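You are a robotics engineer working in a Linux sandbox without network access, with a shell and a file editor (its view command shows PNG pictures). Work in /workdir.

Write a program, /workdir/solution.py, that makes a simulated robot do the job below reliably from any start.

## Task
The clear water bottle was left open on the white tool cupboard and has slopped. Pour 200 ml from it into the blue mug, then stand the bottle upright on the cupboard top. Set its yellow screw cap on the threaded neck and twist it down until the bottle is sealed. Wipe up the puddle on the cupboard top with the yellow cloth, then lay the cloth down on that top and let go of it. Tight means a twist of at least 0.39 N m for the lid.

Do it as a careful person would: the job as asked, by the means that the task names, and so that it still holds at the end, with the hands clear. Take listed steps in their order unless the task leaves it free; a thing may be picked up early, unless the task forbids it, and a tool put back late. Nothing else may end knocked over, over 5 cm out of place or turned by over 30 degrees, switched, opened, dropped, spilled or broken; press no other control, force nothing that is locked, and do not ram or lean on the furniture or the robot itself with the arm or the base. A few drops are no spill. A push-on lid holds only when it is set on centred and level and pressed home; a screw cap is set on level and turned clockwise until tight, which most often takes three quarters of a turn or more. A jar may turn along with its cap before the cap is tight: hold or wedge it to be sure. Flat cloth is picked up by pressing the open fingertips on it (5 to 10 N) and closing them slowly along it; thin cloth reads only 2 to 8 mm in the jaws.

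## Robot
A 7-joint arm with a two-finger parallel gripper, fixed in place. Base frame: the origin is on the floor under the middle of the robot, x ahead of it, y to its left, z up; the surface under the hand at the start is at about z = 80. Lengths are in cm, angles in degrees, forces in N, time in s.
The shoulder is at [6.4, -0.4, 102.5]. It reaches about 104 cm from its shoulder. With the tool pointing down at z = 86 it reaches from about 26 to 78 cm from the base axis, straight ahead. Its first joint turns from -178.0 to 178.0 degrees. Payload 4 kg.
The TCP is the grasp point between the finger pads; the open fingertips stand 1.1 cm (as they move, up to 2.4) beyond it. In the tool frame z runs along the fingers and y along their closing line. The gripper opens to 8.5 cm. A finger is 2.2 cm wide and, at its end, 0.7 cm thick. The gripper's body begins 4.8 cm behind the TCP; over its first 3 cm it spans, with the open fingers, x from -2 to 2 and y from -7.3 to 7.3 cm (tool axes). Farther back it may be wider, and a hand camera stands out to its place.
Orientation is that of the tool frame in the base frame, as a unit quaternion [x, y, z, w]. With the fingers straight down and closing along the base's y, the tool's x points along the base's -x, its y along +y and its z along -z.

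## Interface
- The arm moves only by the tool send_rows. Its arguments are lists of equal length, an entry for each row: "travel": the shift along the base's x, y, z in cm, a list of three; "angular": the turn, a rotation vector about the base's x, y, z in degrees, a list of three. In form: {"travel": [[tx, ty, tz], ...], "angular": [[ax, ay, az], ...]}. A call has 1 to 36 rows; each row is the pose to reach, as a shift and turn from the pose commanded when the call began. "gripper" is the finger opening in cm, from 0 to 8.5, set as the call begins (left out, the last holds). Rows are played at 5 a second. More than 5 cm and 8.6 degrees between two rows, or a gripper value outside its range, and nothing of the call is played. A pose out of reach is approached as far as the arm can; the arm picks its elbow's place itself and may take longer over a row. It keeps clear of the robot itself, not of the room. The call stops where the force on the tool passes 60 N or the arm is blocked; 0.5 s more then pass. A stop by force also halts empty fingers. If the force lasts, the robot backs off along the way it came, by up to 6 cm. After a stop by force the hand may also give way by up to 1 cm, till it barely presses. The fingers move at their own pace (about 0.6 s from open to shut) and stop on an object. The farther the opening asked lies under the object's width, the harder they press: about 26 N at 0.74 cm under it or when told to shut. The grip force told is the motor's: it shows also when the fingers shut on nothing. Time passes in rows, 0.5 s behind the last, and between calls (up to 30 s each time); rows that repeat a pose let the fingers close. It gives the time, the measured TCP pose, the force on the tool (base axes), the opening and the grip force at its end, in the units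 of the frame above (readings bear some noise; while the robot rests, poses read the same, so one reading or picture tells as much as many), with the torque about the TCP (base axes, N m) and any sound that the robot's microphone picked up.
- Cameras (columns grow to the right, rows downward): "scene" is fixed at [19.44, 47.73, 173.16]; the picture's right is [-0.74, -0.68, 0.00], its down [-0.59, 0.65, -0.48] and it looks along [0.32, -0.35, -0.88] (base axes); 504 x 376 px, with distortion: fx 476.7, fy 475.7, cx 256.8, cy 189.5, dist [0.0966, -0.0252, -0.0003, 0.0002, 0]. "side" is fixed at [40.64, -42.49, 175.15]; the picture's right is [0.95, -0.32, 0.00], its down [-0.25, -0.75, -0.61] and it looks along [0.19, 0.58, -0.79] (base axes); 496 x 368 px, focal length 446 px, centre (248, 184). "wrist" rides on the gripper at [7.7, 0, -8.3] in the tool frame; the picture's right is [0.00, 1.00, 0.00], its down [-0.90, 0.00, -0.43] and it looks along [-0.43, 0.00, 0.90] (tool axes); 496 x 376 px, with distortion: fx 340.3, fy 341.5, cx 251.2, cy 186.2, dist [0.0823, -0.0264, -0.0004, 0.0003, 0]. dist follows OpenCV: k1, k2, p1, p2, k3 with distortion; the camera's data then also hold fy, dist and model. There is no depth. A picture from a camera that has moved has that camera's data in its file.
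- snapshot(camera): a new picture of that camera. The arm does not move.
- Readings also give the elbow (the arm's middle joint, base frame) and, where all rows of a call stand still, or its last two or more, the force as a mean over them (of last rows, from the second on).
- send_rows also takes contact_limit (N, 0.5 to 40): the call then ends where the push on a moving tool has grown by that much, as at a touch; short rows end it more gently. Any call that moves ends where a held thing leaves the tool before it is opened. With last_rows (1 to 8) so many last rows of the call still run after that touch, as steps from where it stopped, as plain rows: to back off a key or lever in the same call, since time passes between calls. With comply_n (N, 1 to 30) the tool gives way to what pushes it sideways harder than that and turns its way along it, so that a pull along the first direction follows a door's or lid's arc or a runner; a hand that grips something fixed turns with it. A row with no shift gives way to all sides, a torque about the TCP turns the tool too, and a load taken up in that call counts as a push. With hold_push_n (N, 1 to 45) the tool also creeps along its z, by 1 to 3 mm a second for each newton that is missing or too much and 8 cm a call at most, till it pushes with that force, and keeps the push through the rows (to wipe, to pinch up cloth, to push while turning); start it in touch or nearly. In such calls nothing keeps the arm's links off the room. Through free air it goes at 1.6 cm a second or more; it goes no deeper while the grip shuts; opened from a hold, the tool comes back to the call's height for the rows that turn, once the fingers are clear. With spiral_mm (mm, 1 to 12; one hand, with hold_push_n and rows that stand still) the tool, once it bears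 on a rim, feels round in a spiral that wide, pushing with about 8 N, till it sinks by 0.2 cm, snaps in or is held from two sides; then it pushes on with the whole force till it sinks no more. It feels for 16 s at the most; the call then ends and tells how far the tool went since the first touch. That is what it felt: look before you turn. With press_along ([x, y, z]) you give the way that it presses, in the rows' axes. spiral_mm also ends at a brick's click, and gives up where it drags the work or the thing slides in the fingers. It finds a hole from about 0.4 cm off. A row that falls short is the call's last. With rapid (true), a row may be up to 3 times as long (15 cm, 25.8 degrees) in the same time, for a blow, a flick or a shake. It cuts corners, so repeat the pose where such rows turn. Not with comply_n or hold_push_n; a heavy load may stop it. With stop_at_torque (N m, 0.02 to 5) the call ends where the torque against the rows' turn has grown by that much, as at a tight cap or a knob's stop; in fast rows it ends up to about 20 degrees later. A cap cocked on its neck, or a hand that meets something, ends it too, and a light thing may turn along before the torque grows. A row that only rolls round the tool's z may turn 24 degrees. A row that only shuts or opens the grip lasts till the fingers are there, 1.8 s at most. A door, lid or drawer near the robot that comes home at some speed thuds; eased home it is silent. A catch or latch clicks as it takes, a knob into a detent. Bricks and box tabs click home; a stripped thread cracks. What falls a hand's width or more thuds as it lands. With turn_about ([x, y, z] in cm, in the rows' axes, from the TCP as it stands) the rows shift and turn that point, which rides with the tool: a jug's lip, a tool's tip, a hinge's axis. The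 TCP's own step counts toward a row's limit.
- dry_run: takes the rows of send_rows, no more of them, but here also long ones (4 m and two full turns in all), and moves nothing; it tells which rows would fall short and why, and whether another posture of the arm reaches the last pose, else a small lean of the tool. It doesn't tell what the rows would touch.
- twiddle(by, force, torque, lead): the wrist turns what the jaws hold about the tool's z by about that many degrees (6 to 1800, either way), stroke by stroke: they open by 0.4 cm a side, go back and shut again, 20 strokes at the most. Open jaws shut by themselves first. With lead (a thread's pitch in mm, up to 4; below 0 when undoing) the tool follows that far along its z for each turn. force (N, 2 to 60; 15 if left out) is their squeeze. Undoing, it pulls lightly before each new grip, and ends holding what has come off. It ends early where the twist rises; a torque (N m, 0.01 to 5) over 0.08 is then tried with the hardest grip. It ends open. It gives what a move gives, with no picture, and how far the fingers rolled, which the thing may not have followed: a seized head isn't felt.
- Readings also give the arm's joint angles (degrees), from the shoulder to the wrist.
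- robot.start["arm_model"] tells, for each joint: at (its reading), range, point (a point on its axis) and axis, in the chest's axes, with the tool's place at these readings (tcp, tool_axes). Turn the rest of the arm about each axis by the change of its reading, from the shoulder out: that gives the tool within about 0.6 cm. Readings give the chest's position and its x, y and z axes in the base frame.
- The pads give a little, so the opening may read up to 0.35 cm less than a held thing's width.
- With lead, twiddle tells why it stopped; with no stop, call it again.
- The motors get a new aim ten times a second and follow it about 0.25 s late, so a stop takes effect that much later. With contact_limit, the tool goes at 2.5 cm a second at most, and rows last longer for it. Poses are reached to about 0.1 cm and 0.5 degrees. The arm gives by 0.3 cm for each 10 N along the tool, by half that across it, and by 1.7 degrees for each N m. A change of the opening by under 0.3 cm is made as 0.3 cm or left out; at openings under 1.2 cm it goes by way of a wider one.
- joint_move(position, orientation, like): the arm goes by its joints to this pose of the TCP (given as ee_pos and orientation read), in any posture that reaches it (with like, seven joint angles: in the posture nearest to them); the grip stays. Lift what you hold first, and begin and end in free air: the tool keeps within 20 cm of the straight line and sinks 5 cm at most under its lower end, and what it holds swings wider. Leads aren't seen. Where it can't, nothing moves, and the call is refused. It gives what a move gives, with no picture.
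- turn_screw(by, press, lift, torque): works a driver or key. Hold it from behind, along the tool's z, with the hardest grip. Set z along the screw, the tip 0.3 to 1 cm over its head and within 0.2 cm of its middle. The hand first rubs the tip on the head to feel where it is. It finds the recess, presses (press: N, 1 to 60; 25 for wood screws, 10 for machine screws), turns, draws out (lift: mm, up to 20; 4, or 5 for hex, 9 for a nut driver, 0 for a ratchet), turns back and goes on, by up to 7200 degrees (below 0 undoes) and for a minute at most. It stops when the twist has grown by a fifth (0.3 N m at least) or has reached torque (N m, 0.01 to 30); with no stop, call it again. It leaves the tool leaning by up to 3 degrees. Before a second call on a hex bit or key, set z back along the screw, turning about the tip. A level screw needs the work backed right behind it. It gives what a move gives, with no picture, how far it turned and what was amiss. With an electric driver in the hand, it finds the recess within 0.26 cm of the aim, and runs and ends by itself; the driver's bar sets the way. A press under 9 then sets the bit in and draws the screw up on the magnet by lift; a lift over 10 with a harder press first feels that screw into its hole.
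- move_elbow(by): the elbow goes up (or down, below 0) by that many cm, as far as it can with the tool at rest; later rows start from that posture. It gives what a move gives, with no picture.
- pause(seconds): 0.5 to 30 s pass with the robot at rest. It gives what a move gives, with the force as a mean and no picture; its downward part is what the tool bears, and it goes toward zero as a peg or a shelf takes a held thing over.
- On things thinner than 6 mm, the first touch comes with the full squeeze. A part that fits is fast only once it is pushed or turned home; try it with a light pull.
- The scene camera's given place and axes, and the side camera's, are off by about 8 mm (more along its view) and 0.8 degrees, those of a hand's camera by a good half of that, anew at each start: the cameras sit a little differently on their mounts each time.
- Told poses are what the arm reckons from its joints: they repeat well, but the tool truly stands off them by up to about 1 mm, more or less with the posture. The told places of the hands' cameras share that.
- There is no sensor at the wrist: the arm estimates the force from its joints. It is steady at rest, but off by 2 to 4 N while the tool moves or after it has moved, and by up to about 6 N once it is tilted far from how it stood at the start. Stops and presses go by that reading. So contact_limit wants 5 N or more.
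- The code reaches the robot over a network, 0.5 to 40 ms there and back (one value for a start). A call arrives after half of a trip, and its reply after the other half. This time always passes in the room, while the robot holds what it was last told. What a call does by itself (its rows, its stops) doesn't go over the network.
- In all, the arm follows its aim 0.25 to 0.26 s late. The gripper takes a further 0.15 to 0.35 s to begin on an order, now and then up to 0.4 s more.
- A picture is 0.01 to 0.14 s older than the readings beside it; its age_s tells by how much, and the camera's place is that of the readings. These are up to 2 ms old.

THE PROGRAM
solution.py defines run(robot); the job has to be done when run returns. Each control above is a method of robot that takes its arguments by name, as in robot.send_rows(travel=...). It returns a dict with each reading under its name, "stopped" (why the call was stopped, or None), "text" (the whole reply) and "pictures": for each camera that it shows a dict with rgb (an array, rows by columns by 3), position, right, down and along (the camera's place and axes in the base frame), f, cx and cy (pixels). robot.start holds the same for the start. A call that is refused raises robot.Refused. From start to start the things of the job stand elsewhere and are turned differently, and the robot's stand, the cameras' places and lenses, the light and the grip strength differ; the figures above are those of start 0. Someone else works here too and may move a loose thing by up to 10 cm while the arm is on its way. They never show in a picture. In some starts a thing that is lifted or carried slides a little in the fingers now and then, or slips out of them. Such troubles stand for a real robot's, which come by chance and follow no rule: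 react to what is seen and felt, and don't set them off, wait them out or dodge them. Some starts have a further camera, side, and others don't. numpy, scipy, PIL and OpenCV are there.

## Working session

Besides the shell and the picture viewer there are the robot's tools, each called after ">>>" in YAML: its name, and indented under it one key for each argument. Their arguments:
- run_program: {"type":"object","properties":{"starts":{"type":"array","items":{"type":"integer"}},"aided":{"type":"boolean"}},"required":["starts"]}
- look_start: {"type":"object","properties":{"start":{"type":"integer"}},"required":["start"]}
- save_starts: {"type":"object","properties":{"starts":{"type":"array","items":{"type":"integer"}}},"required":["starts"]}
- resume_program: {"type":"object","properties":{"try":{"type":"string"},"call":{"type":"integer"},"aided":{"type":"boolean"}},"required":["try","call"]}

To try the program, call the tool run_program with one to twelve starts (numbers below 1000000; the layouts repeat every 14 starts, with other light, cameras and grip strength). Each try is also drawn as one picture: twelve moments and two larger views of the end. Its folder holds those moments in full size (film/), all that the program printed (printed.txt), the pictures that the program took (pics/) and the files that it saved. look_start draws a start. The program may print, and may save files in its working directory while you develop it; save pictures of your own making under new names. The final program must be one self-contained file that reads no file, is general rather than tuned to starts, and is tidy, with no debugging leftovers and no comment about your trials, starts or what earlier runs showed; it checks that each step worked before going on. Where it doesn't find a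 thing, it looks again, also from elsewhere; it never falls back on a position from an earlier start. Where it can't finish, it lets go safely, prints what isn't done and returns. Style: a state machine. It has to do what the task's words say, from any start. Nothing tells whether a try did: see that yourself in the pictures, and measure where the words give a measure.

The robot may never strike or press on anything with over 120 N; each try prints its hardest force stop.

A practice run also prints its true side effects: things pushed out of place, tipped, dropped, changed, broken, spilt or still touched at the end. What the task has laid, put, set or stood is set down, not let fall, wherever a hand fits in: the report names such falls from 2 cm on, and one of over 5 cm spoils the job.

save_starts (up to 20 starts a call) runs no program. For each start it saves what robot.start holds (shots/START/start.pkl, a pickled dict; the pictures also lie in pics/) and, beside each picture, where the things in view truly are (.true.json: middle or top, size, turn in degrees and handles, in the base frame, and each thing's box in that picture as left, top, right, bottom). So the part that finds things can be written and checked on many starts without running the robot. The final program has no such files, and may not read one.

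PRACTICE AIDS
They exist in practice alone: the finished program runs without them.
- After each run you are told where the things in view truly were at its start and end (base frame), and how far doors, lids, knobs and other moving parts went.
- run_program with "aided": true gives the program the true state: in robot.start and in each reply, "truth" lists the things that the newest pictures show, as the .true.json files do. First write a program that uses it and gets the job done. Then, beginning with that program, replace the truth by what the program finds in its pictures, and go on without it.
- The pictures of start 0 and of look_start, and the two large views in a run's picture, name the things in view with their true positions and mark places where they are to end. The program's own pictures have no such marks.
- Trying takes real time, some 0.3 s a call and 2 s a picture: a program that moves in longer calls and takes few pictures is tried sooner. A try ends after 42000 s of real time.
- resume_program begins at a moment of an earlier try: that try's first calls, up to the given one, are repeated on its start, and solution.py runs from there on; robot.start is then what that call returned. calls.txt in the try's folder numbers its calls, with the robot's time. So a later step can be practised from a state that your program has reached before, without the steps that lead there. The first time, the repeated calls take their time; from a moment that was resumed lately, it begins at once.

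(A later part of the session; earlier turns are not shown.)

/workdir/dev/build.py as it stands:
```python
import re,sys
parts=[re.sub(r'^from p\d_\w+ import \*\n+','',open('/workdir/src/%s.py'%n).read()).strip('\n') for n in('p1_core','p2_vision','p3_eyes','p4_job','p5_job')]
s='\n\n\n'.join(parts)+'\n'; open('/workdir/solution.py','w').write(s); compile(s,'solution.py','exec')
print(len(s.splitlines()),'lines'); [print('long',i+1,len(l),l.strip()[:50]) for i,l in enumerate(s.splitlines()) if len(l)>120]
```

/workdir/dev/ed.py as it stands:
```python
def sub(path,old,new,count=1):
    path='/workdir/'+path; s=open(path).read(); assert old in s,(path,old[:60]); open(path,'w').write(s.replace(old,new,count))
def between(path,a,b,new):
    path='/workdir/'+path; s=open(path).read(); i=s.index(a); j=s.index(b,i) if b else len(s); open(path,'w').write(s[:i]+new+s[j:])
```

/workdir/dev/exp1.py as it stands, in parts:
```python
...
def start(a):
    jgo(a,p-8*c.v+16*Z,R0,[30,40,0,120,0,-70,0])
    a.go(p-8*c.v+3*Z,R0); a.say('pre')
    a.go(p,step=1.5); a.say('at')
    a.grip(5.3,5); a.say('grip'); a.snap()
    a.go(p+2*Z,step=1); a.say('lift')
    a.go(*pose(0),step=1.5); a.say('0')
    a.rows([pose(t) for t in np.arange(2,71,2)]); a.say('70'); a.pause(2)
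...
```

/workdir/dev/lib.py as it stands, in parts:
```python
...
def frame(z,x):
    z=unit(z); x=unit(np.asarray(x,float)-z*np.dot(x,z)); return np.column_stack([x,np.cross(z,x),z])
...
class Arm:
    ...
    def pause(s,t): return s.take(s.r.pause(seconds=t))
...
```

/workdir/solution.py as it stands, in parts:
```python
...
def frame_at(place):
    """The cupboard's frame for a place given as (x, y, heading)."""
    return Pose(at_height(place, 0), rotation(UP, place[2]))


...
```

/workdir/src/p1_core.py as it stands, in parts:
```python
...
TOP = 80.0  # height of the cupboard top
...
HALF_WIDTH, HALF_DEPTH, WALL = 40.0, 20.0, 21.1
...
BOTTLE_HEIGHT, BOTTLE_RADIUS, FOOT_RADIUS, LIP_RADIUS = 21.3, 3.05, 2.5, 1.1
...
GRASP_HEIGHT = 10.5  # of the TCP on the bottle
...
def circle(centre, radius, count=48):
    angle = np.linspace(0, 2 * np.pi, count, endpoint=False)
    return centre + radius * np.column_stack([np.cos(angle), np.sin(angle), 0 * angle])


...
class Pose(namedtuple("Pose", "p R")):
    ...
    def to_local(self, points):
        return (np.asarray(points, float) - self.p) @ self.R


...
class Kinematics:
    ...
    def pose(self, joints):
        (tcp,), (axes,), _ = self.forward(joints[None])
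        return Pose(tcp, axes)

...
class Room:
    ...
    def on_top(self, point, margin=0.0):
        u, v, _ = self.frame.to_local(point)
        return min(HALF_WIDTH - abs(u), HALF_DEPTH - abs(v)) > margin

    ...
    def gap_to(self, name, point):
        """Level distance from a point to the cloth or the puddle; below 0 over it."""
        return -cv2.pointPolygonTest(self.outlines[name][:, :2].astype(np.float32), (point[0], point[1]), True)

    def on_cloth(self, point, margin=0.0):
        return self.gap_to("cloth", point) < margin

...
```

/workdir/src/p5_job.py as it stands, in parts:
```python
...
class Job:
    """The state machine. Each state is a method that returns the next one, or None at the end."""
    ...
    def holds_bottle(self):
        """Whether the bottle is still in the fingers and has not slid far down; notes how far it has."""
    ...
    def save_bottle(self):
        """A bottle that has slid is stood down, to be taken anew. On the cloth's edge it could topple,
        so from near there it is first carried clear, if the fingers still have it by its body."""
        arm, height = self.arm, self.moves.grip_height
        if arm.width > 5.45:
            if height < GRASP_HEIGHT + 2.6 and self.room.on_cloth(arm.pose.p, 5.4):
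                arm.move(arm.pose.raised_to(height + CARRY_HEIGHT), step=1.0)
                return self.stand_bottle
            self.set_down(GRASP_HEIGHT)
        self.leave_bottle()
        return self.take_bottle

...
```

View /workdir/runs/080_start7025/film.png

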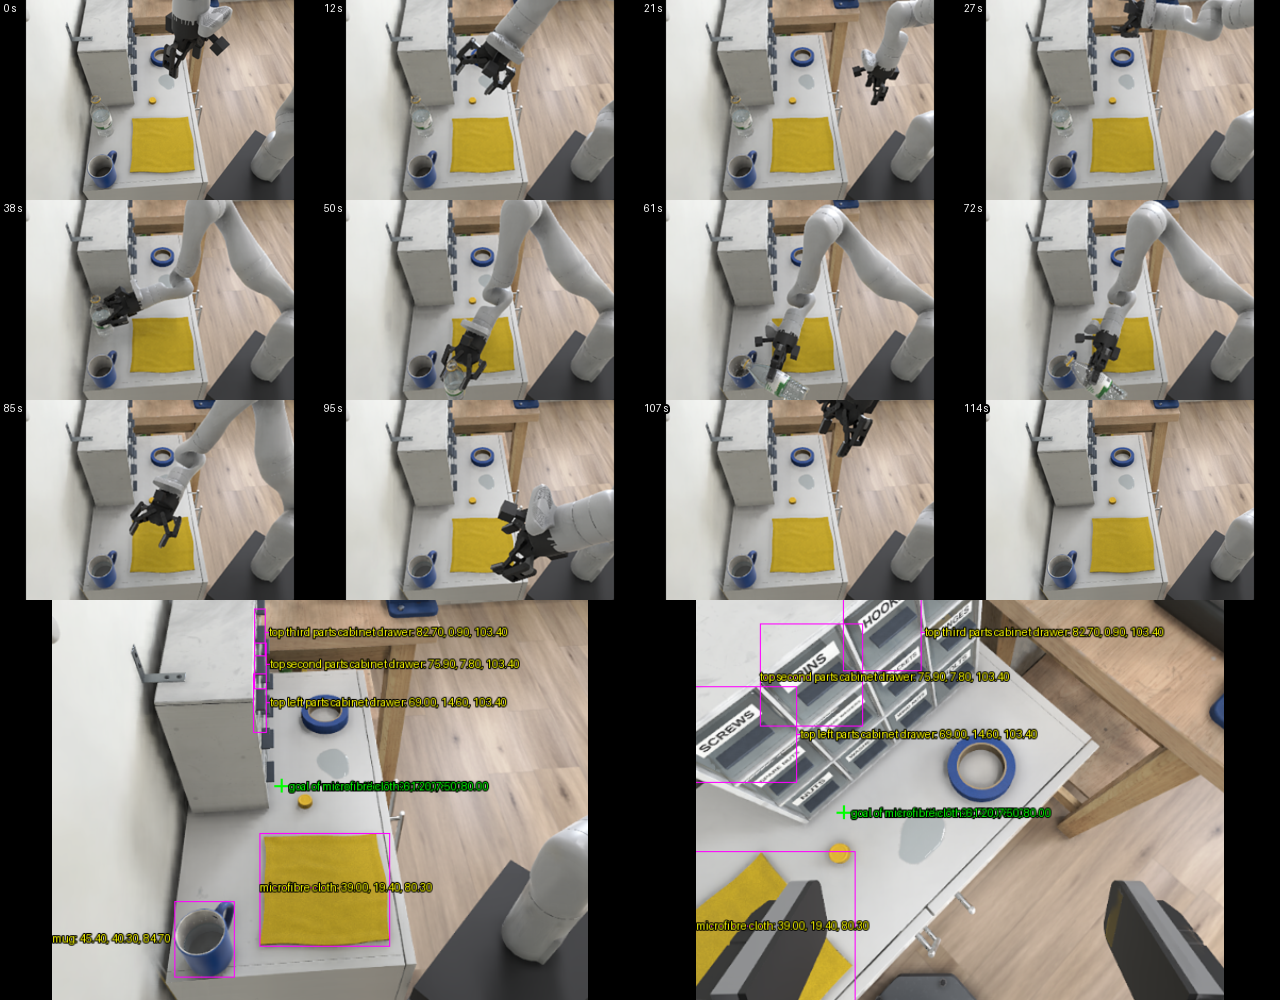

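View /workdir/view/f.png

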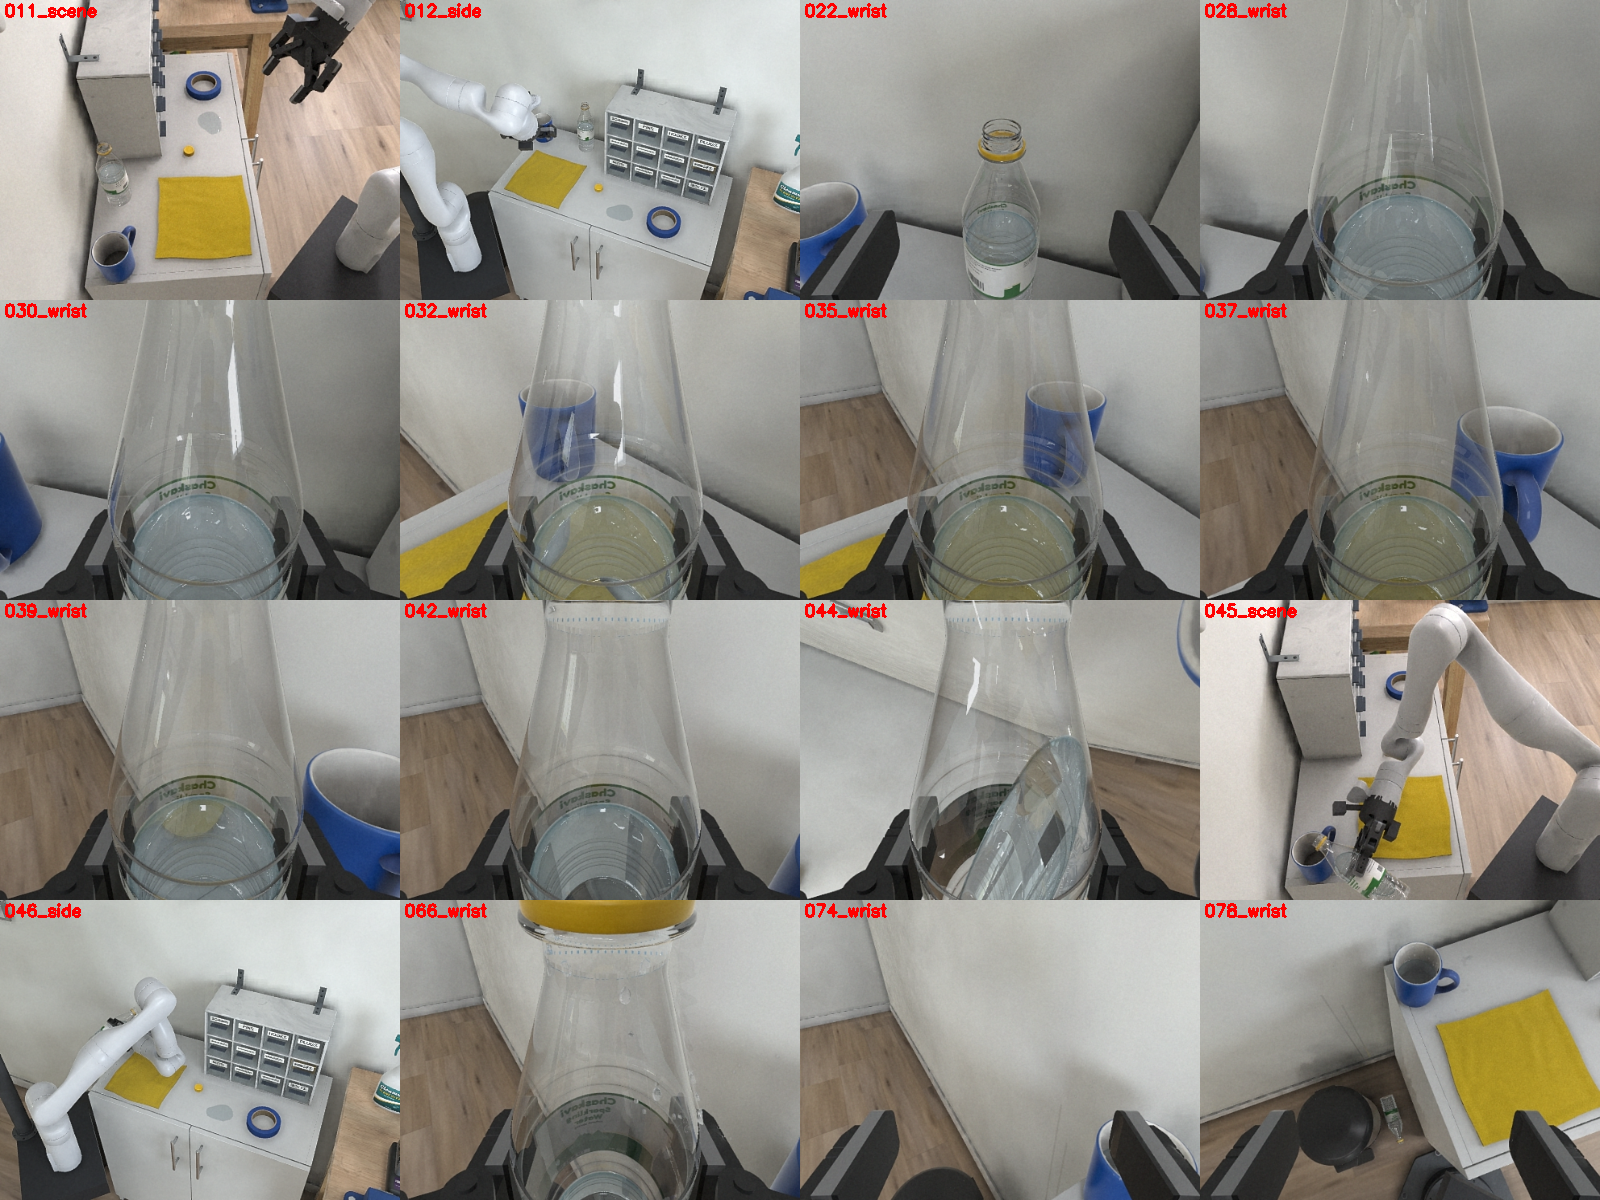

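View /workdir/view/ends.png

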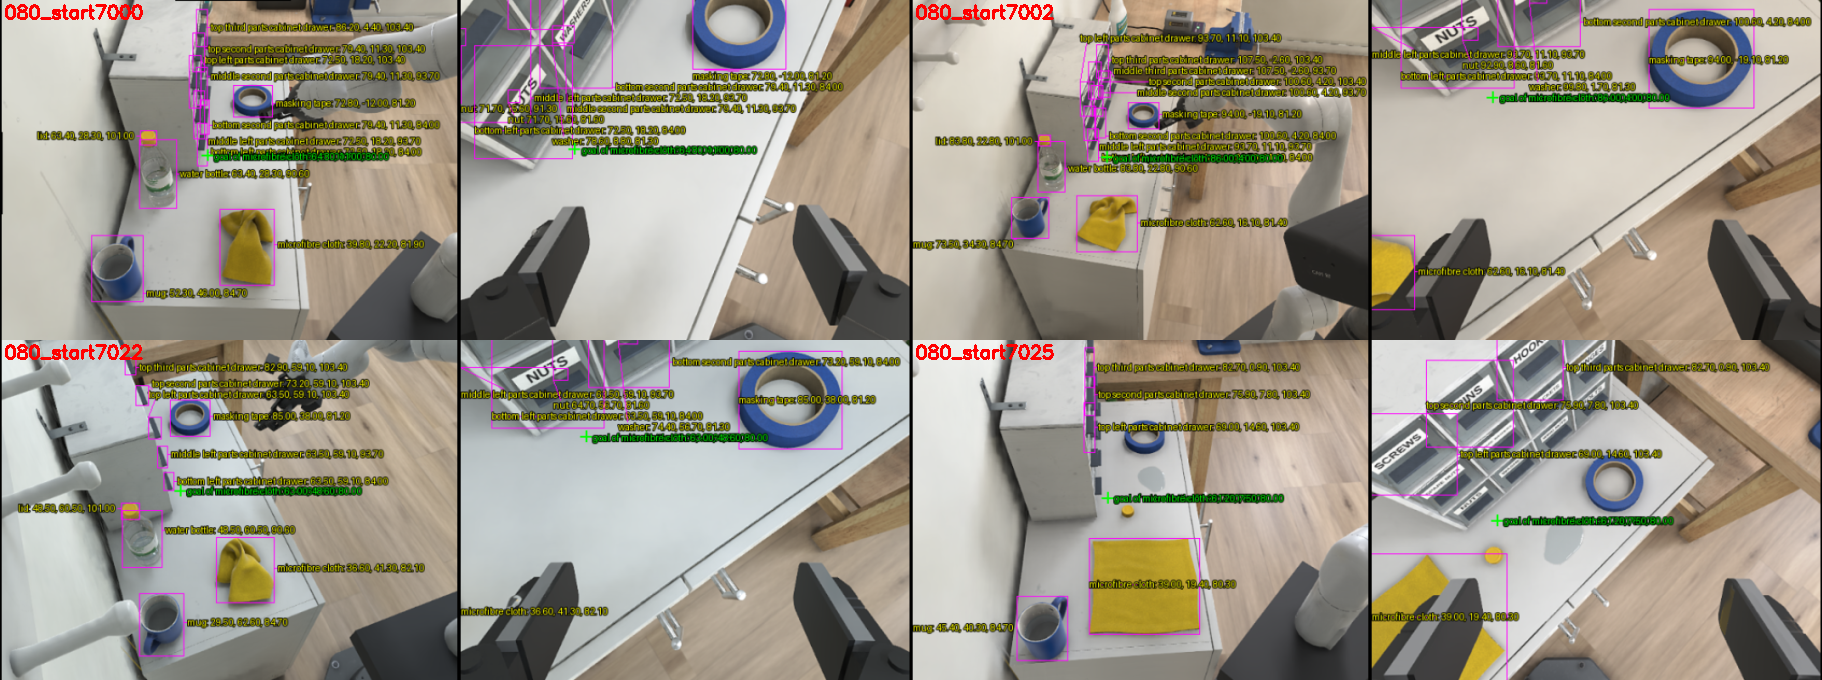

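```bash
cd /workdir; grep -n "def on_top" -A6 src/p1_core.py; grep -n "def on_cloth" -A6 src/p1_core.py; grep -n "def set_down" -A10 src/p5_job.py; grep -n "def stand(" -A34 src/p4_job.py; grep -n "def height_of_grip" -A22 src/p3_eyes.py; grep -n "^GRASP_HEIGHT\|^CARRY_HEIGHT\|BOTTLE_RADIUS *[=,].*[0-9]" src/*.py | head -5; for n in 068 069 071 072; do d=$(ls -d runs/${n}_*); echo "$d $(stat -c '%W %Y %Z' $d) $(stat -c '%W %Y' $d/solution.py) $(( ($(stat -c %Z $d)-$(stat -c %Y $d/solution.py))/60 )) min $(wc -l < $d/calls.txt) calls"; done
```

```text
246:    def on_top(self, point, margin=0.0):
247-        u, v, _ = self.frame.to_local(point)
248-        return min(HALF_WIDTH - abs(u), HALF_DEPTH - abs(v)) > margin
249-
250-    def cylinders(self):
251-        """The standing things as (name, foot, radius, height)."""
252-        sizes = dict(bottle=[(BOTTLE_RADIUS, 15.0), (1.9, BOTTLE_HEIGHT + 0.5)], cap=[(CAP_RADIUS, CAP_HEIGHT)],
284:    def on_cloth(self, point, margin=0.0):
285-        return self.gap_to("cloth", point) < margin
286-
287-    def free_radius(self, point, skip=()):
288-        """Radius of the bare, dry patch of the top round a point."""
289-        u, v, _ = self.frame.to_local(point)
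290-        gaps = [HALF_WIDTH - abs(u), HALF_DEPTH - abs(v), self.distance(at_height(point, 1.0), ("top", *skip))]
118:    def set_down(self, height):
119-        """Lowers what is held until it bears, at a little under that height of the TCP at the latest."""
120-        arm = self.arm
121-        for _ in range(3):
122-            before = arm.force[2]
123-            if not arm.touch(min(height - 0.25 - arm.pose.height, 0) * UP) or arm.pose.height < height + 0.2:
124-                return
125-            if arm.force[2] - before > 5:
126-                return
127-
128-    # ------------------------------------------------------------------ survey
140:    def stand(self):
141-        """Where to stand the bottle: well off the cloth, near the corner, in easy reach and with room for the hand."""
142-        room = self.room
143-
144-        def drawback(spot):
145-            elbow_room = room.distance(at_height(spot, 25), ("top", *room.places))
146-            return (apart(spot, room.point(CABINET_LEFT - 12, WALL - 12)) / 30
147-                    + max(0, 4.5 - room.free_radius(spot)) / 2 + max(0, 6.5 - room.gap_to("cloth", spot)) / 5
148-                    + max(0, apart(spot, self.kinematics.shoulder) - 61) / 25 + max(0, 12 - elbow_room) / 5
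149-                    + max(0, 15 - apart(spot, room.places["cap"])) / 4)
150-
151-        spots = [room.point(u, v) for u, v in product(np.arange(-34, 20, 1.0), np.arange(-15, 16, 1.0))]
152-        spots = [spot for spot in spots if room.gap_to("cloth", spot) > 5.4 and room.free_radius(spot) > 3.3]
153-        chosen = None
154-        for cost, spot in sorted(((drawback(spot), spot) for spot in spots), key=itemgetter(0))[::2]:
155-            if chosen and cost > chosen.cost - 0.25:
156-                break
157-            for heading in room.ahead + np.arange(-75, 61, 15):
158-                down = self.bottle_pose(spot, heading)
159-                leave = self.rate(dense([down, down.backed(6), down.backed(9).moved(11 * UP)]), 8.5,
160-                                  bends=(self.arm.bend,))
161-                way = leave and self._carry(down.moved(CARRY_HEIGHT * UP))
162-                turn = np.linalg.norm(turn_between(self.arm.pose.R, down.R))
163-                chosen = best([chosen, way and leave._replace(cost=cost + way.cost + leave.cost + turn / 400,
164-                                                              detail=way.detail)])
165-        return chosen
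166-
167-    # The cap
168-
169-    def _hides(self, tool, point):
170-        """A penalty if the hand camera would see a yellow thing at that point against the cloth."""
171-        ray = point - tool.to_base(HAND_CAMERA)
172-        return np.clip(1 - self.room.gap_to("cloth", point + ray * (TOP - point[2]) / ray[2]) / 4, 0, 1)
173-
174-    def _stroke(self, lean):
206:    def height_of_grip(self, axes, before):
207-        """How high on the bottle the fingers are, given its axes (x up, z away from the hand) and the last height.
208-
209-        The neck ring is just out of the picture until the bottle slides down; None if it does not show.
210-        """
211-        view, heights = self.snap(), before + np.arange(-1, 3.2, 0.05)
212-
213-        def yellow(up, sideways):
214-            points = [[(RING_HEIGHT + up - height, y, -RING_RADIUS) for y in sideways] for height in heights]
215-            return np.nan_to_num(view.sample(view.yellow, Pose(self.arm.pose.p, axes).to_base(points))).mean(1)
216-
217-        middle = np.linspace(-0.5, 0.5, 5)
218-        scores = yellow(0.08, middle) - yellow(-0.12, middle) - yellow(0.15, (-2.3, -2.1, 2.1, 2.3))
219-        return np.average(heights, weights=scores > 0.6) if scores.max() > 0.6 else None
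220-
221-
222-# ------------------------------------------------------------------- pouring
223-
224-def bottle_volume(level, tilt=0.0):
225-    """Water (ml) under a level, taken from the middle of the foot, in a bottle tilted so far."""
226-    height, slice_ = np.linspace(BORE_HEIGHTS[0], BOTTLE_HEIGHT, 210, retstep=True)
227-    radius, tilt = np.interp(height, BORE_HEIGHTS, BORE_RADII), np.radians(max(tilt, 1.0))
228-    cut = np.clip((np.asarray(level)[..., None] - height * np.cos(tilt)) / np.sin(tilt) / radius, -1, 1)
src/p1_core.py:31:BOTTLE_HEIGHT, BOTTLE_RADIUS, FOOT_RADIUS, LIP_RADIUS = 21.3, 3.05, 2.5, 1.1
src/p1_core.py:35:GRASP_HEIGHT = 10.5  # of the TCP on the bottle
src/p1_core.py:252:        sizes = dict(bottle=[(BOTTLE_RADIUS, 15.0), (1.9, BOTTLE_HEIGHT + 0.5)], cap=[(CAP_RADIUS, CAP_HEIGHT)],
src/p4_job.py:6:CARRY_HEIGHT = 1.8  # of the bottle's foot
src/p4_job.py:23:    return np.array([[*tool.to_local(foot + h * UP), np.interp(h, [13, 19], [BOTTLE_RADIUS, 1.6])] for h in heights])
runs/068_start4 1798971062 1798971062 1798971062 1798971062 1798950839 337 min 227 calls
runs/069_start31 1798971062 1798971062 1798971062 1798971062 1798951091 332 min 270 calls
runs/071_start2012 1798971065 1798971065 1798971065 1798971065 1798958797 204 min 204 calls
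runs/072_start2012 1798971066 1798971066 1798971066 1798971066 1798960827 170 min 151 calls
```

```bash
cd /workdir && python3 - <<'EOF'
import sys; sys.path.insert(0,'dev')
from ed import *
sub('src/p5_job.py','''        """A bottle that has slid is stood down, to be taken anew. On the cloth's edge it could topple,
        so from near there it is first carried clear, if the fingers still have it by its body."""
        arm, height = self.arm, self.moves.grip_height
        if arm.width > 5.45:
            if height < GRASP_HEIGHT + 2.6 and self.room.on_cloth(arm.pose.p, 5.4):
''','''        """A bottle that has slid is stood down, to be taken anew. From the top's edge it is first carried clear,
        and also from the cloth's, where it could topple, if the fingers still have it by its body."""
        arm, height = self.arm, self.moves.grip_height
        if arm.width > 5.45:
            overhangs = not self.room.on_top(arm.pose.p, BOTTLE_RADIUS + 0.5)
            if overhangs or (height < GRASP_HEIGHT + 2.6 and self.room.on_cloth(arm.pose.p, 5.4)):
''')
EOF
python3 dev/build.py && cp solution.py solution_081.py && diff solution_080.py solution.py; cat >> solution.py <<'EOF'


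def run(robot):
    print(sorted(robot.start))
    if "ee_pos" not in robot.start or "wrist" not in robot.start.get("pictures", {}):
        robot.start.update(robot.pause(seconds=0.5))
        robot.start["pictures"] = robot.snapshot(camera="wrist")["pictures"]
    job = Job(robot)
    room, arm = job.room, job.arm
    room.frame = frame_at(np.array([61.2, 7.5, -45.0]))
    room.places.update(mug=np.array([45.4, 40.3, TOP]), cap=np.array([55.2, 7.1, TOP]), tape=np.array([69.3, -15.6, TOP]))
    room.outlines["cloth"] = np.array([[55.3, 19.2, 80.4], [39.9, 35.4, 80.4], [23.4, 19.9, 80.4], [38.9, 3.7, 80.4]])
    room.outlines["puddle"] = circle(np.array([59.0, -4.0, TOP]), 4.5)
    room.handle = -76
    job.moves.grip_pitch, job.moves.grip_height = round(float(np.degrees(np.arcsin(-arm.pose.R[2, 2])))), GRASP_HEIGHT
    job.held, job.to_pour = "bottle", False
    print("tcp on top", room.frame.to_local(arm.pose.p), HALF_WIDTH, "gap to cloth", room.gap_to("cloth", arm.pose.p), job.moves.grip_pitch)
    state = job.stand_bottle if job.holds_bottle() else job.save_bottle
    for _ in range(8):
        print(state.__name__, job.moves.grip_height, arm.width, room.frame.to_local(arm.pose.p))
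        if state.__name__ in ("check_mug", "take_bottle"):
            break
        state = state()
EOF
python3 -c "import solution"; grep -n "^def frame_at" -A4 src/*.py; grep -n "class Arm" -A22 src/p1_core.py
```

```text
2032 lines
1594,1595c1594,1595
<         """A bottle that has slid is stood down, to be taken anew. On the cloth's edge it could topple,
<         so from near there it is first carried clear, if the fingers still have it by its body."""
---
>         """A bottle that has slid is stood down, to be taken anew. From the top's edge it is first carried clear,
>         and also from the cloth's, where it could topple, if the fingers still have it by its body."""
1598c1598,1599
<             if height < GRASP_HEIGHT + 2.6 and self.room.on_cloth(arm.pose.p, 5.4):
---
>             overhangs = not self.room.on_top(arm.pose.p, BOTTLE_RADIUS + 0.5)
>             if overhangs or (height < GRASP_HEIGHT + 2.6 and self.room.on_cloth(arm.pose.p, 5.4)):
src/p2_vision.py:188:def frame_at(place):
src/p2_vision.py-189-    """The cupboard's frame for a place given as (x, y, heading)."""
src/p2_vision.py-190-    return Pose(at_height(place, 0), rotation(UP, place[2]))
src/p2_vision.py-191-
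src/p2_vision.py-192-
381:class Arm:
382-    """The robot's controls in terms of poses, and its latest readings."""
383-
384-    def __init__(self, robot):
385-        self.robot = robot
386-        self._note(robot.start)
387-
388-    def _note(self, reply):
389-        self.pose = Pose(np.array(reply["ee_pos"], float), Rotation.from_quat(reply["orientation"]).as_matrix())
390-        self.joints = np.array(reply["joint angles"], float)
391-        self.force = np.array(reply.get("mean force", reply["force"]), float)
392-        self.torque = np.array(reply["wrist_torque"], float)
393-        self.width, self.squeeze = reply["grip_width"], reply["grasp_force"]
394-        self.time, self.stopped = reply["time"], reply["stopped"]
395-
396-    @property
397-    def bend(self):
398-        return 1 if self.joints[5] >= 0 else -1
399-
400-    def play(self, path, **options):
401-        """Plays the poses as rows; False if the robot stopped on the way."""
402-        rows = through([self.pose, *path], 4.0, 8.0)
403-        calls = int(np.ceil(len(rows) / 36))
```

>>> resume_program:
  try: "080_start7025"
  call: 55

```text
start 7025: the program ran to its end; ended at 94 s after 16 calls; force stops 0; side effects: none; picture: runs/081_start7025/film.png
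truly, at the start (base frame, cm): water bottle middle [58.9, 29.6, 90.6], turned 167.0 degrees; mug middle [45.4, 40.3, 84.7], turned -76.0 degrees; tool cupboard top top [61.2, 7.5, 80.0], turned -45.0 degrees; microfibre cloth middle [39.0, 19.4, 80.3], its own corners [[55.3, 19.2, 80.5], [39.9, 35.4, 80.3], [23.4, 19.9, 80.4], [38.9, 3.7, 80.3]], 100% lying open; top left parts cabinet drawer middle [69.0, 14.6, 103.4], slid to 0.0 (shut 0.0, open 12.5); middle left parts cabinet drawer middle [69.0, 14.6, 93.7], slid to 0.0 (shut 0.0, open 12.5)
truly, at the end (base frame, cm): water bottle middle [54.4, 29.3, 90.6], turned -180.0 degrees; mug middle [45.4, 40.3, 84.7], turned -76.0 degrees; tool cupboard top top [61.2, 7.5, 80.0], turned -45.0 degrees; microfibre cloth middle [39.0, 19.4, 80.3], its own corners [[55.3, 19.2, 80.5], [39.9, 35.4, 80.3], [23.4, 19.9, 80.4], [38.9, 3.7, 80.3]], 100% lying open; top left parts cabinet drawer middle [69.0, 14.6, 103.4], slid to 0.0 (shut 0.0, open 12.5); middle left parts cabinet drawer middle [69.0, 14.6, 93.7], slid to 0.0 (shut 0.0, open 12.5); lid middle [55.2, 7.1, 80.6], turned 135.0 degrees; bottom left parts cabinet drawer middle [69.0, 14.6, 84.0], slid to 0.0 (shut 0.0, open 12.5); top second parts cabinet drawer middle [75.9, 7.8, 103.4], slid to 0.0 (shut 0.0, open 12.5); middle second parts cabinet drawer middle [75.9, 7.8, 93.7], slid to 0.0 (shut 0.0, open 12.5); bottom second parts cabinet drawer middle [75.9, 7.8, 84.0], slid to 0.0 (shut 0.0, open 12.5); top third parts cabinet drawer middle [82.7, 0.9, 103.4], slid to 0.0 (shut 0.0, open 12.5); middle third parts cabinet drawer middle [82.7, 0.9, 93.7], slid to 0.0 (shut 0.0, open 12.5); angle bracket middle [82.8, 1.0, 93.9], turned -135.0 degrees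; bottom third parts cabinet drawer middle [82.7, 0.9, 84.0], slid to 0.0 (shut 0.0, open 12.5)
truly, parts that move: top left parts cabinet drawer slides from 0 (shut) to 125 (open) mm: 0 at the start, 0 to 0 on the way, 0 at the end; middle left parts cabinet drawer slides from 0 (shut) to 125 (open) mm: 0 at the start, 0 to 0 on the way, 0 at the end; top second parts cabinet drawer slides from 0 (shut) to 125 (open) mm: 0 at the start, 0 to 0 on the way, 0 at the end; middle second parts cabinet drawer slides from 0 (shut) to 125 (open) mm: 0 at the start, 0 to 0 on the way, 0 at the end; top third parts cabinet drawer slides from 0 (shut) to 125 (open) mm: 0 at the start, 0 to 0 on the way, 0 at the end; bottom left parts cabinet drawer slides from 0 (shut) to 125 (open) mm: 0 at the start, 0 to 0 on the way, 0 at the end; middle third parts cabinet drawer slides from 0 (shut) to 125 (open) mm: 0 at the start, 0 to 0 on the way, 0 at the end; bottom second parts cabinet drawer slides from 0 (shut) to 125 (open) mm: 0 at the start, 0 to 0 on the way, 0 at the end
['arm_model', 'chest axes', 'chest position', 'ee_pos', 'elbow', 'force', 'grasp_force', 'grip_width', 'joint angles', 'orientation', 'pictures', 'stopped', 'taken', 'text', 'time', 'wrist_torque']
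tcp on top [-42.10113775   2.02232539  12.29      ] 40.0 gap to cloth 7.225313969484556 10
save_bottle 11.825000000000003 5.66 [-42.10113775   2.02232539  12.29      ]
stand_bottle 11.825000000000003 5.66 [-42.11527989   2.03646753  13.65      ]
check_mug 11.825000000000003 8.46 [-15.45735424   2.19203102  22.57      ]
```

```bash
cd /workdir && cp solution_081.py solution.py && grep -c "^def run" solution.py && tail -3 solution.py
```

```text
1

def run(robot):
    Job(robot).run()
```

```bash
cd /workdir && cmp solution.py solution_081.py && echo clean && python3 -c "import solution" && grep -c "^def run" solution.py && grep -n "print(\|open(" solution.py && diff solution_080.py solution.py | wc -l
```

```text
clean
1
705:def cap_lies_open(view, raised):
823:            self.room.cap_lies_open = cap_lies_open(view, CLOTH_HEIGHT * self.room.on_cloth(view.found["cap"]))
1426:            print(f"Stopped: {trouble}.")
1428:        print(f"Not done: {', '.join(self.to_do)}." if self.to_do else "The job is done.")
1691:        print(f"The mug holds {self.in_mug:.0f} ml.")
1939:        print(f"The cap took a twist of {self.tightness:.2f} N m.")
11
```

View /workdir/runs/081_start7025/film.png

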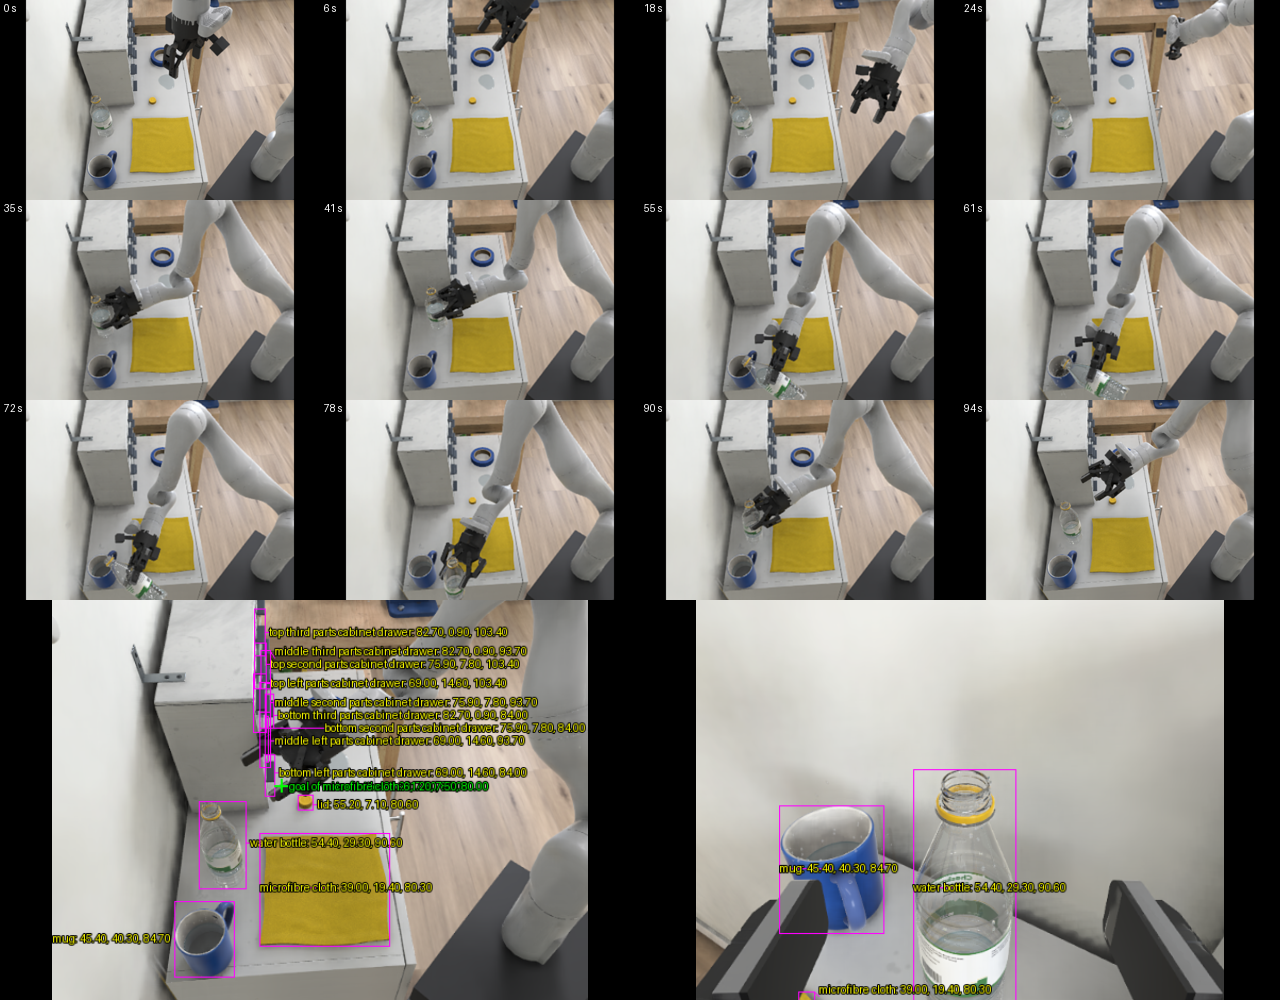

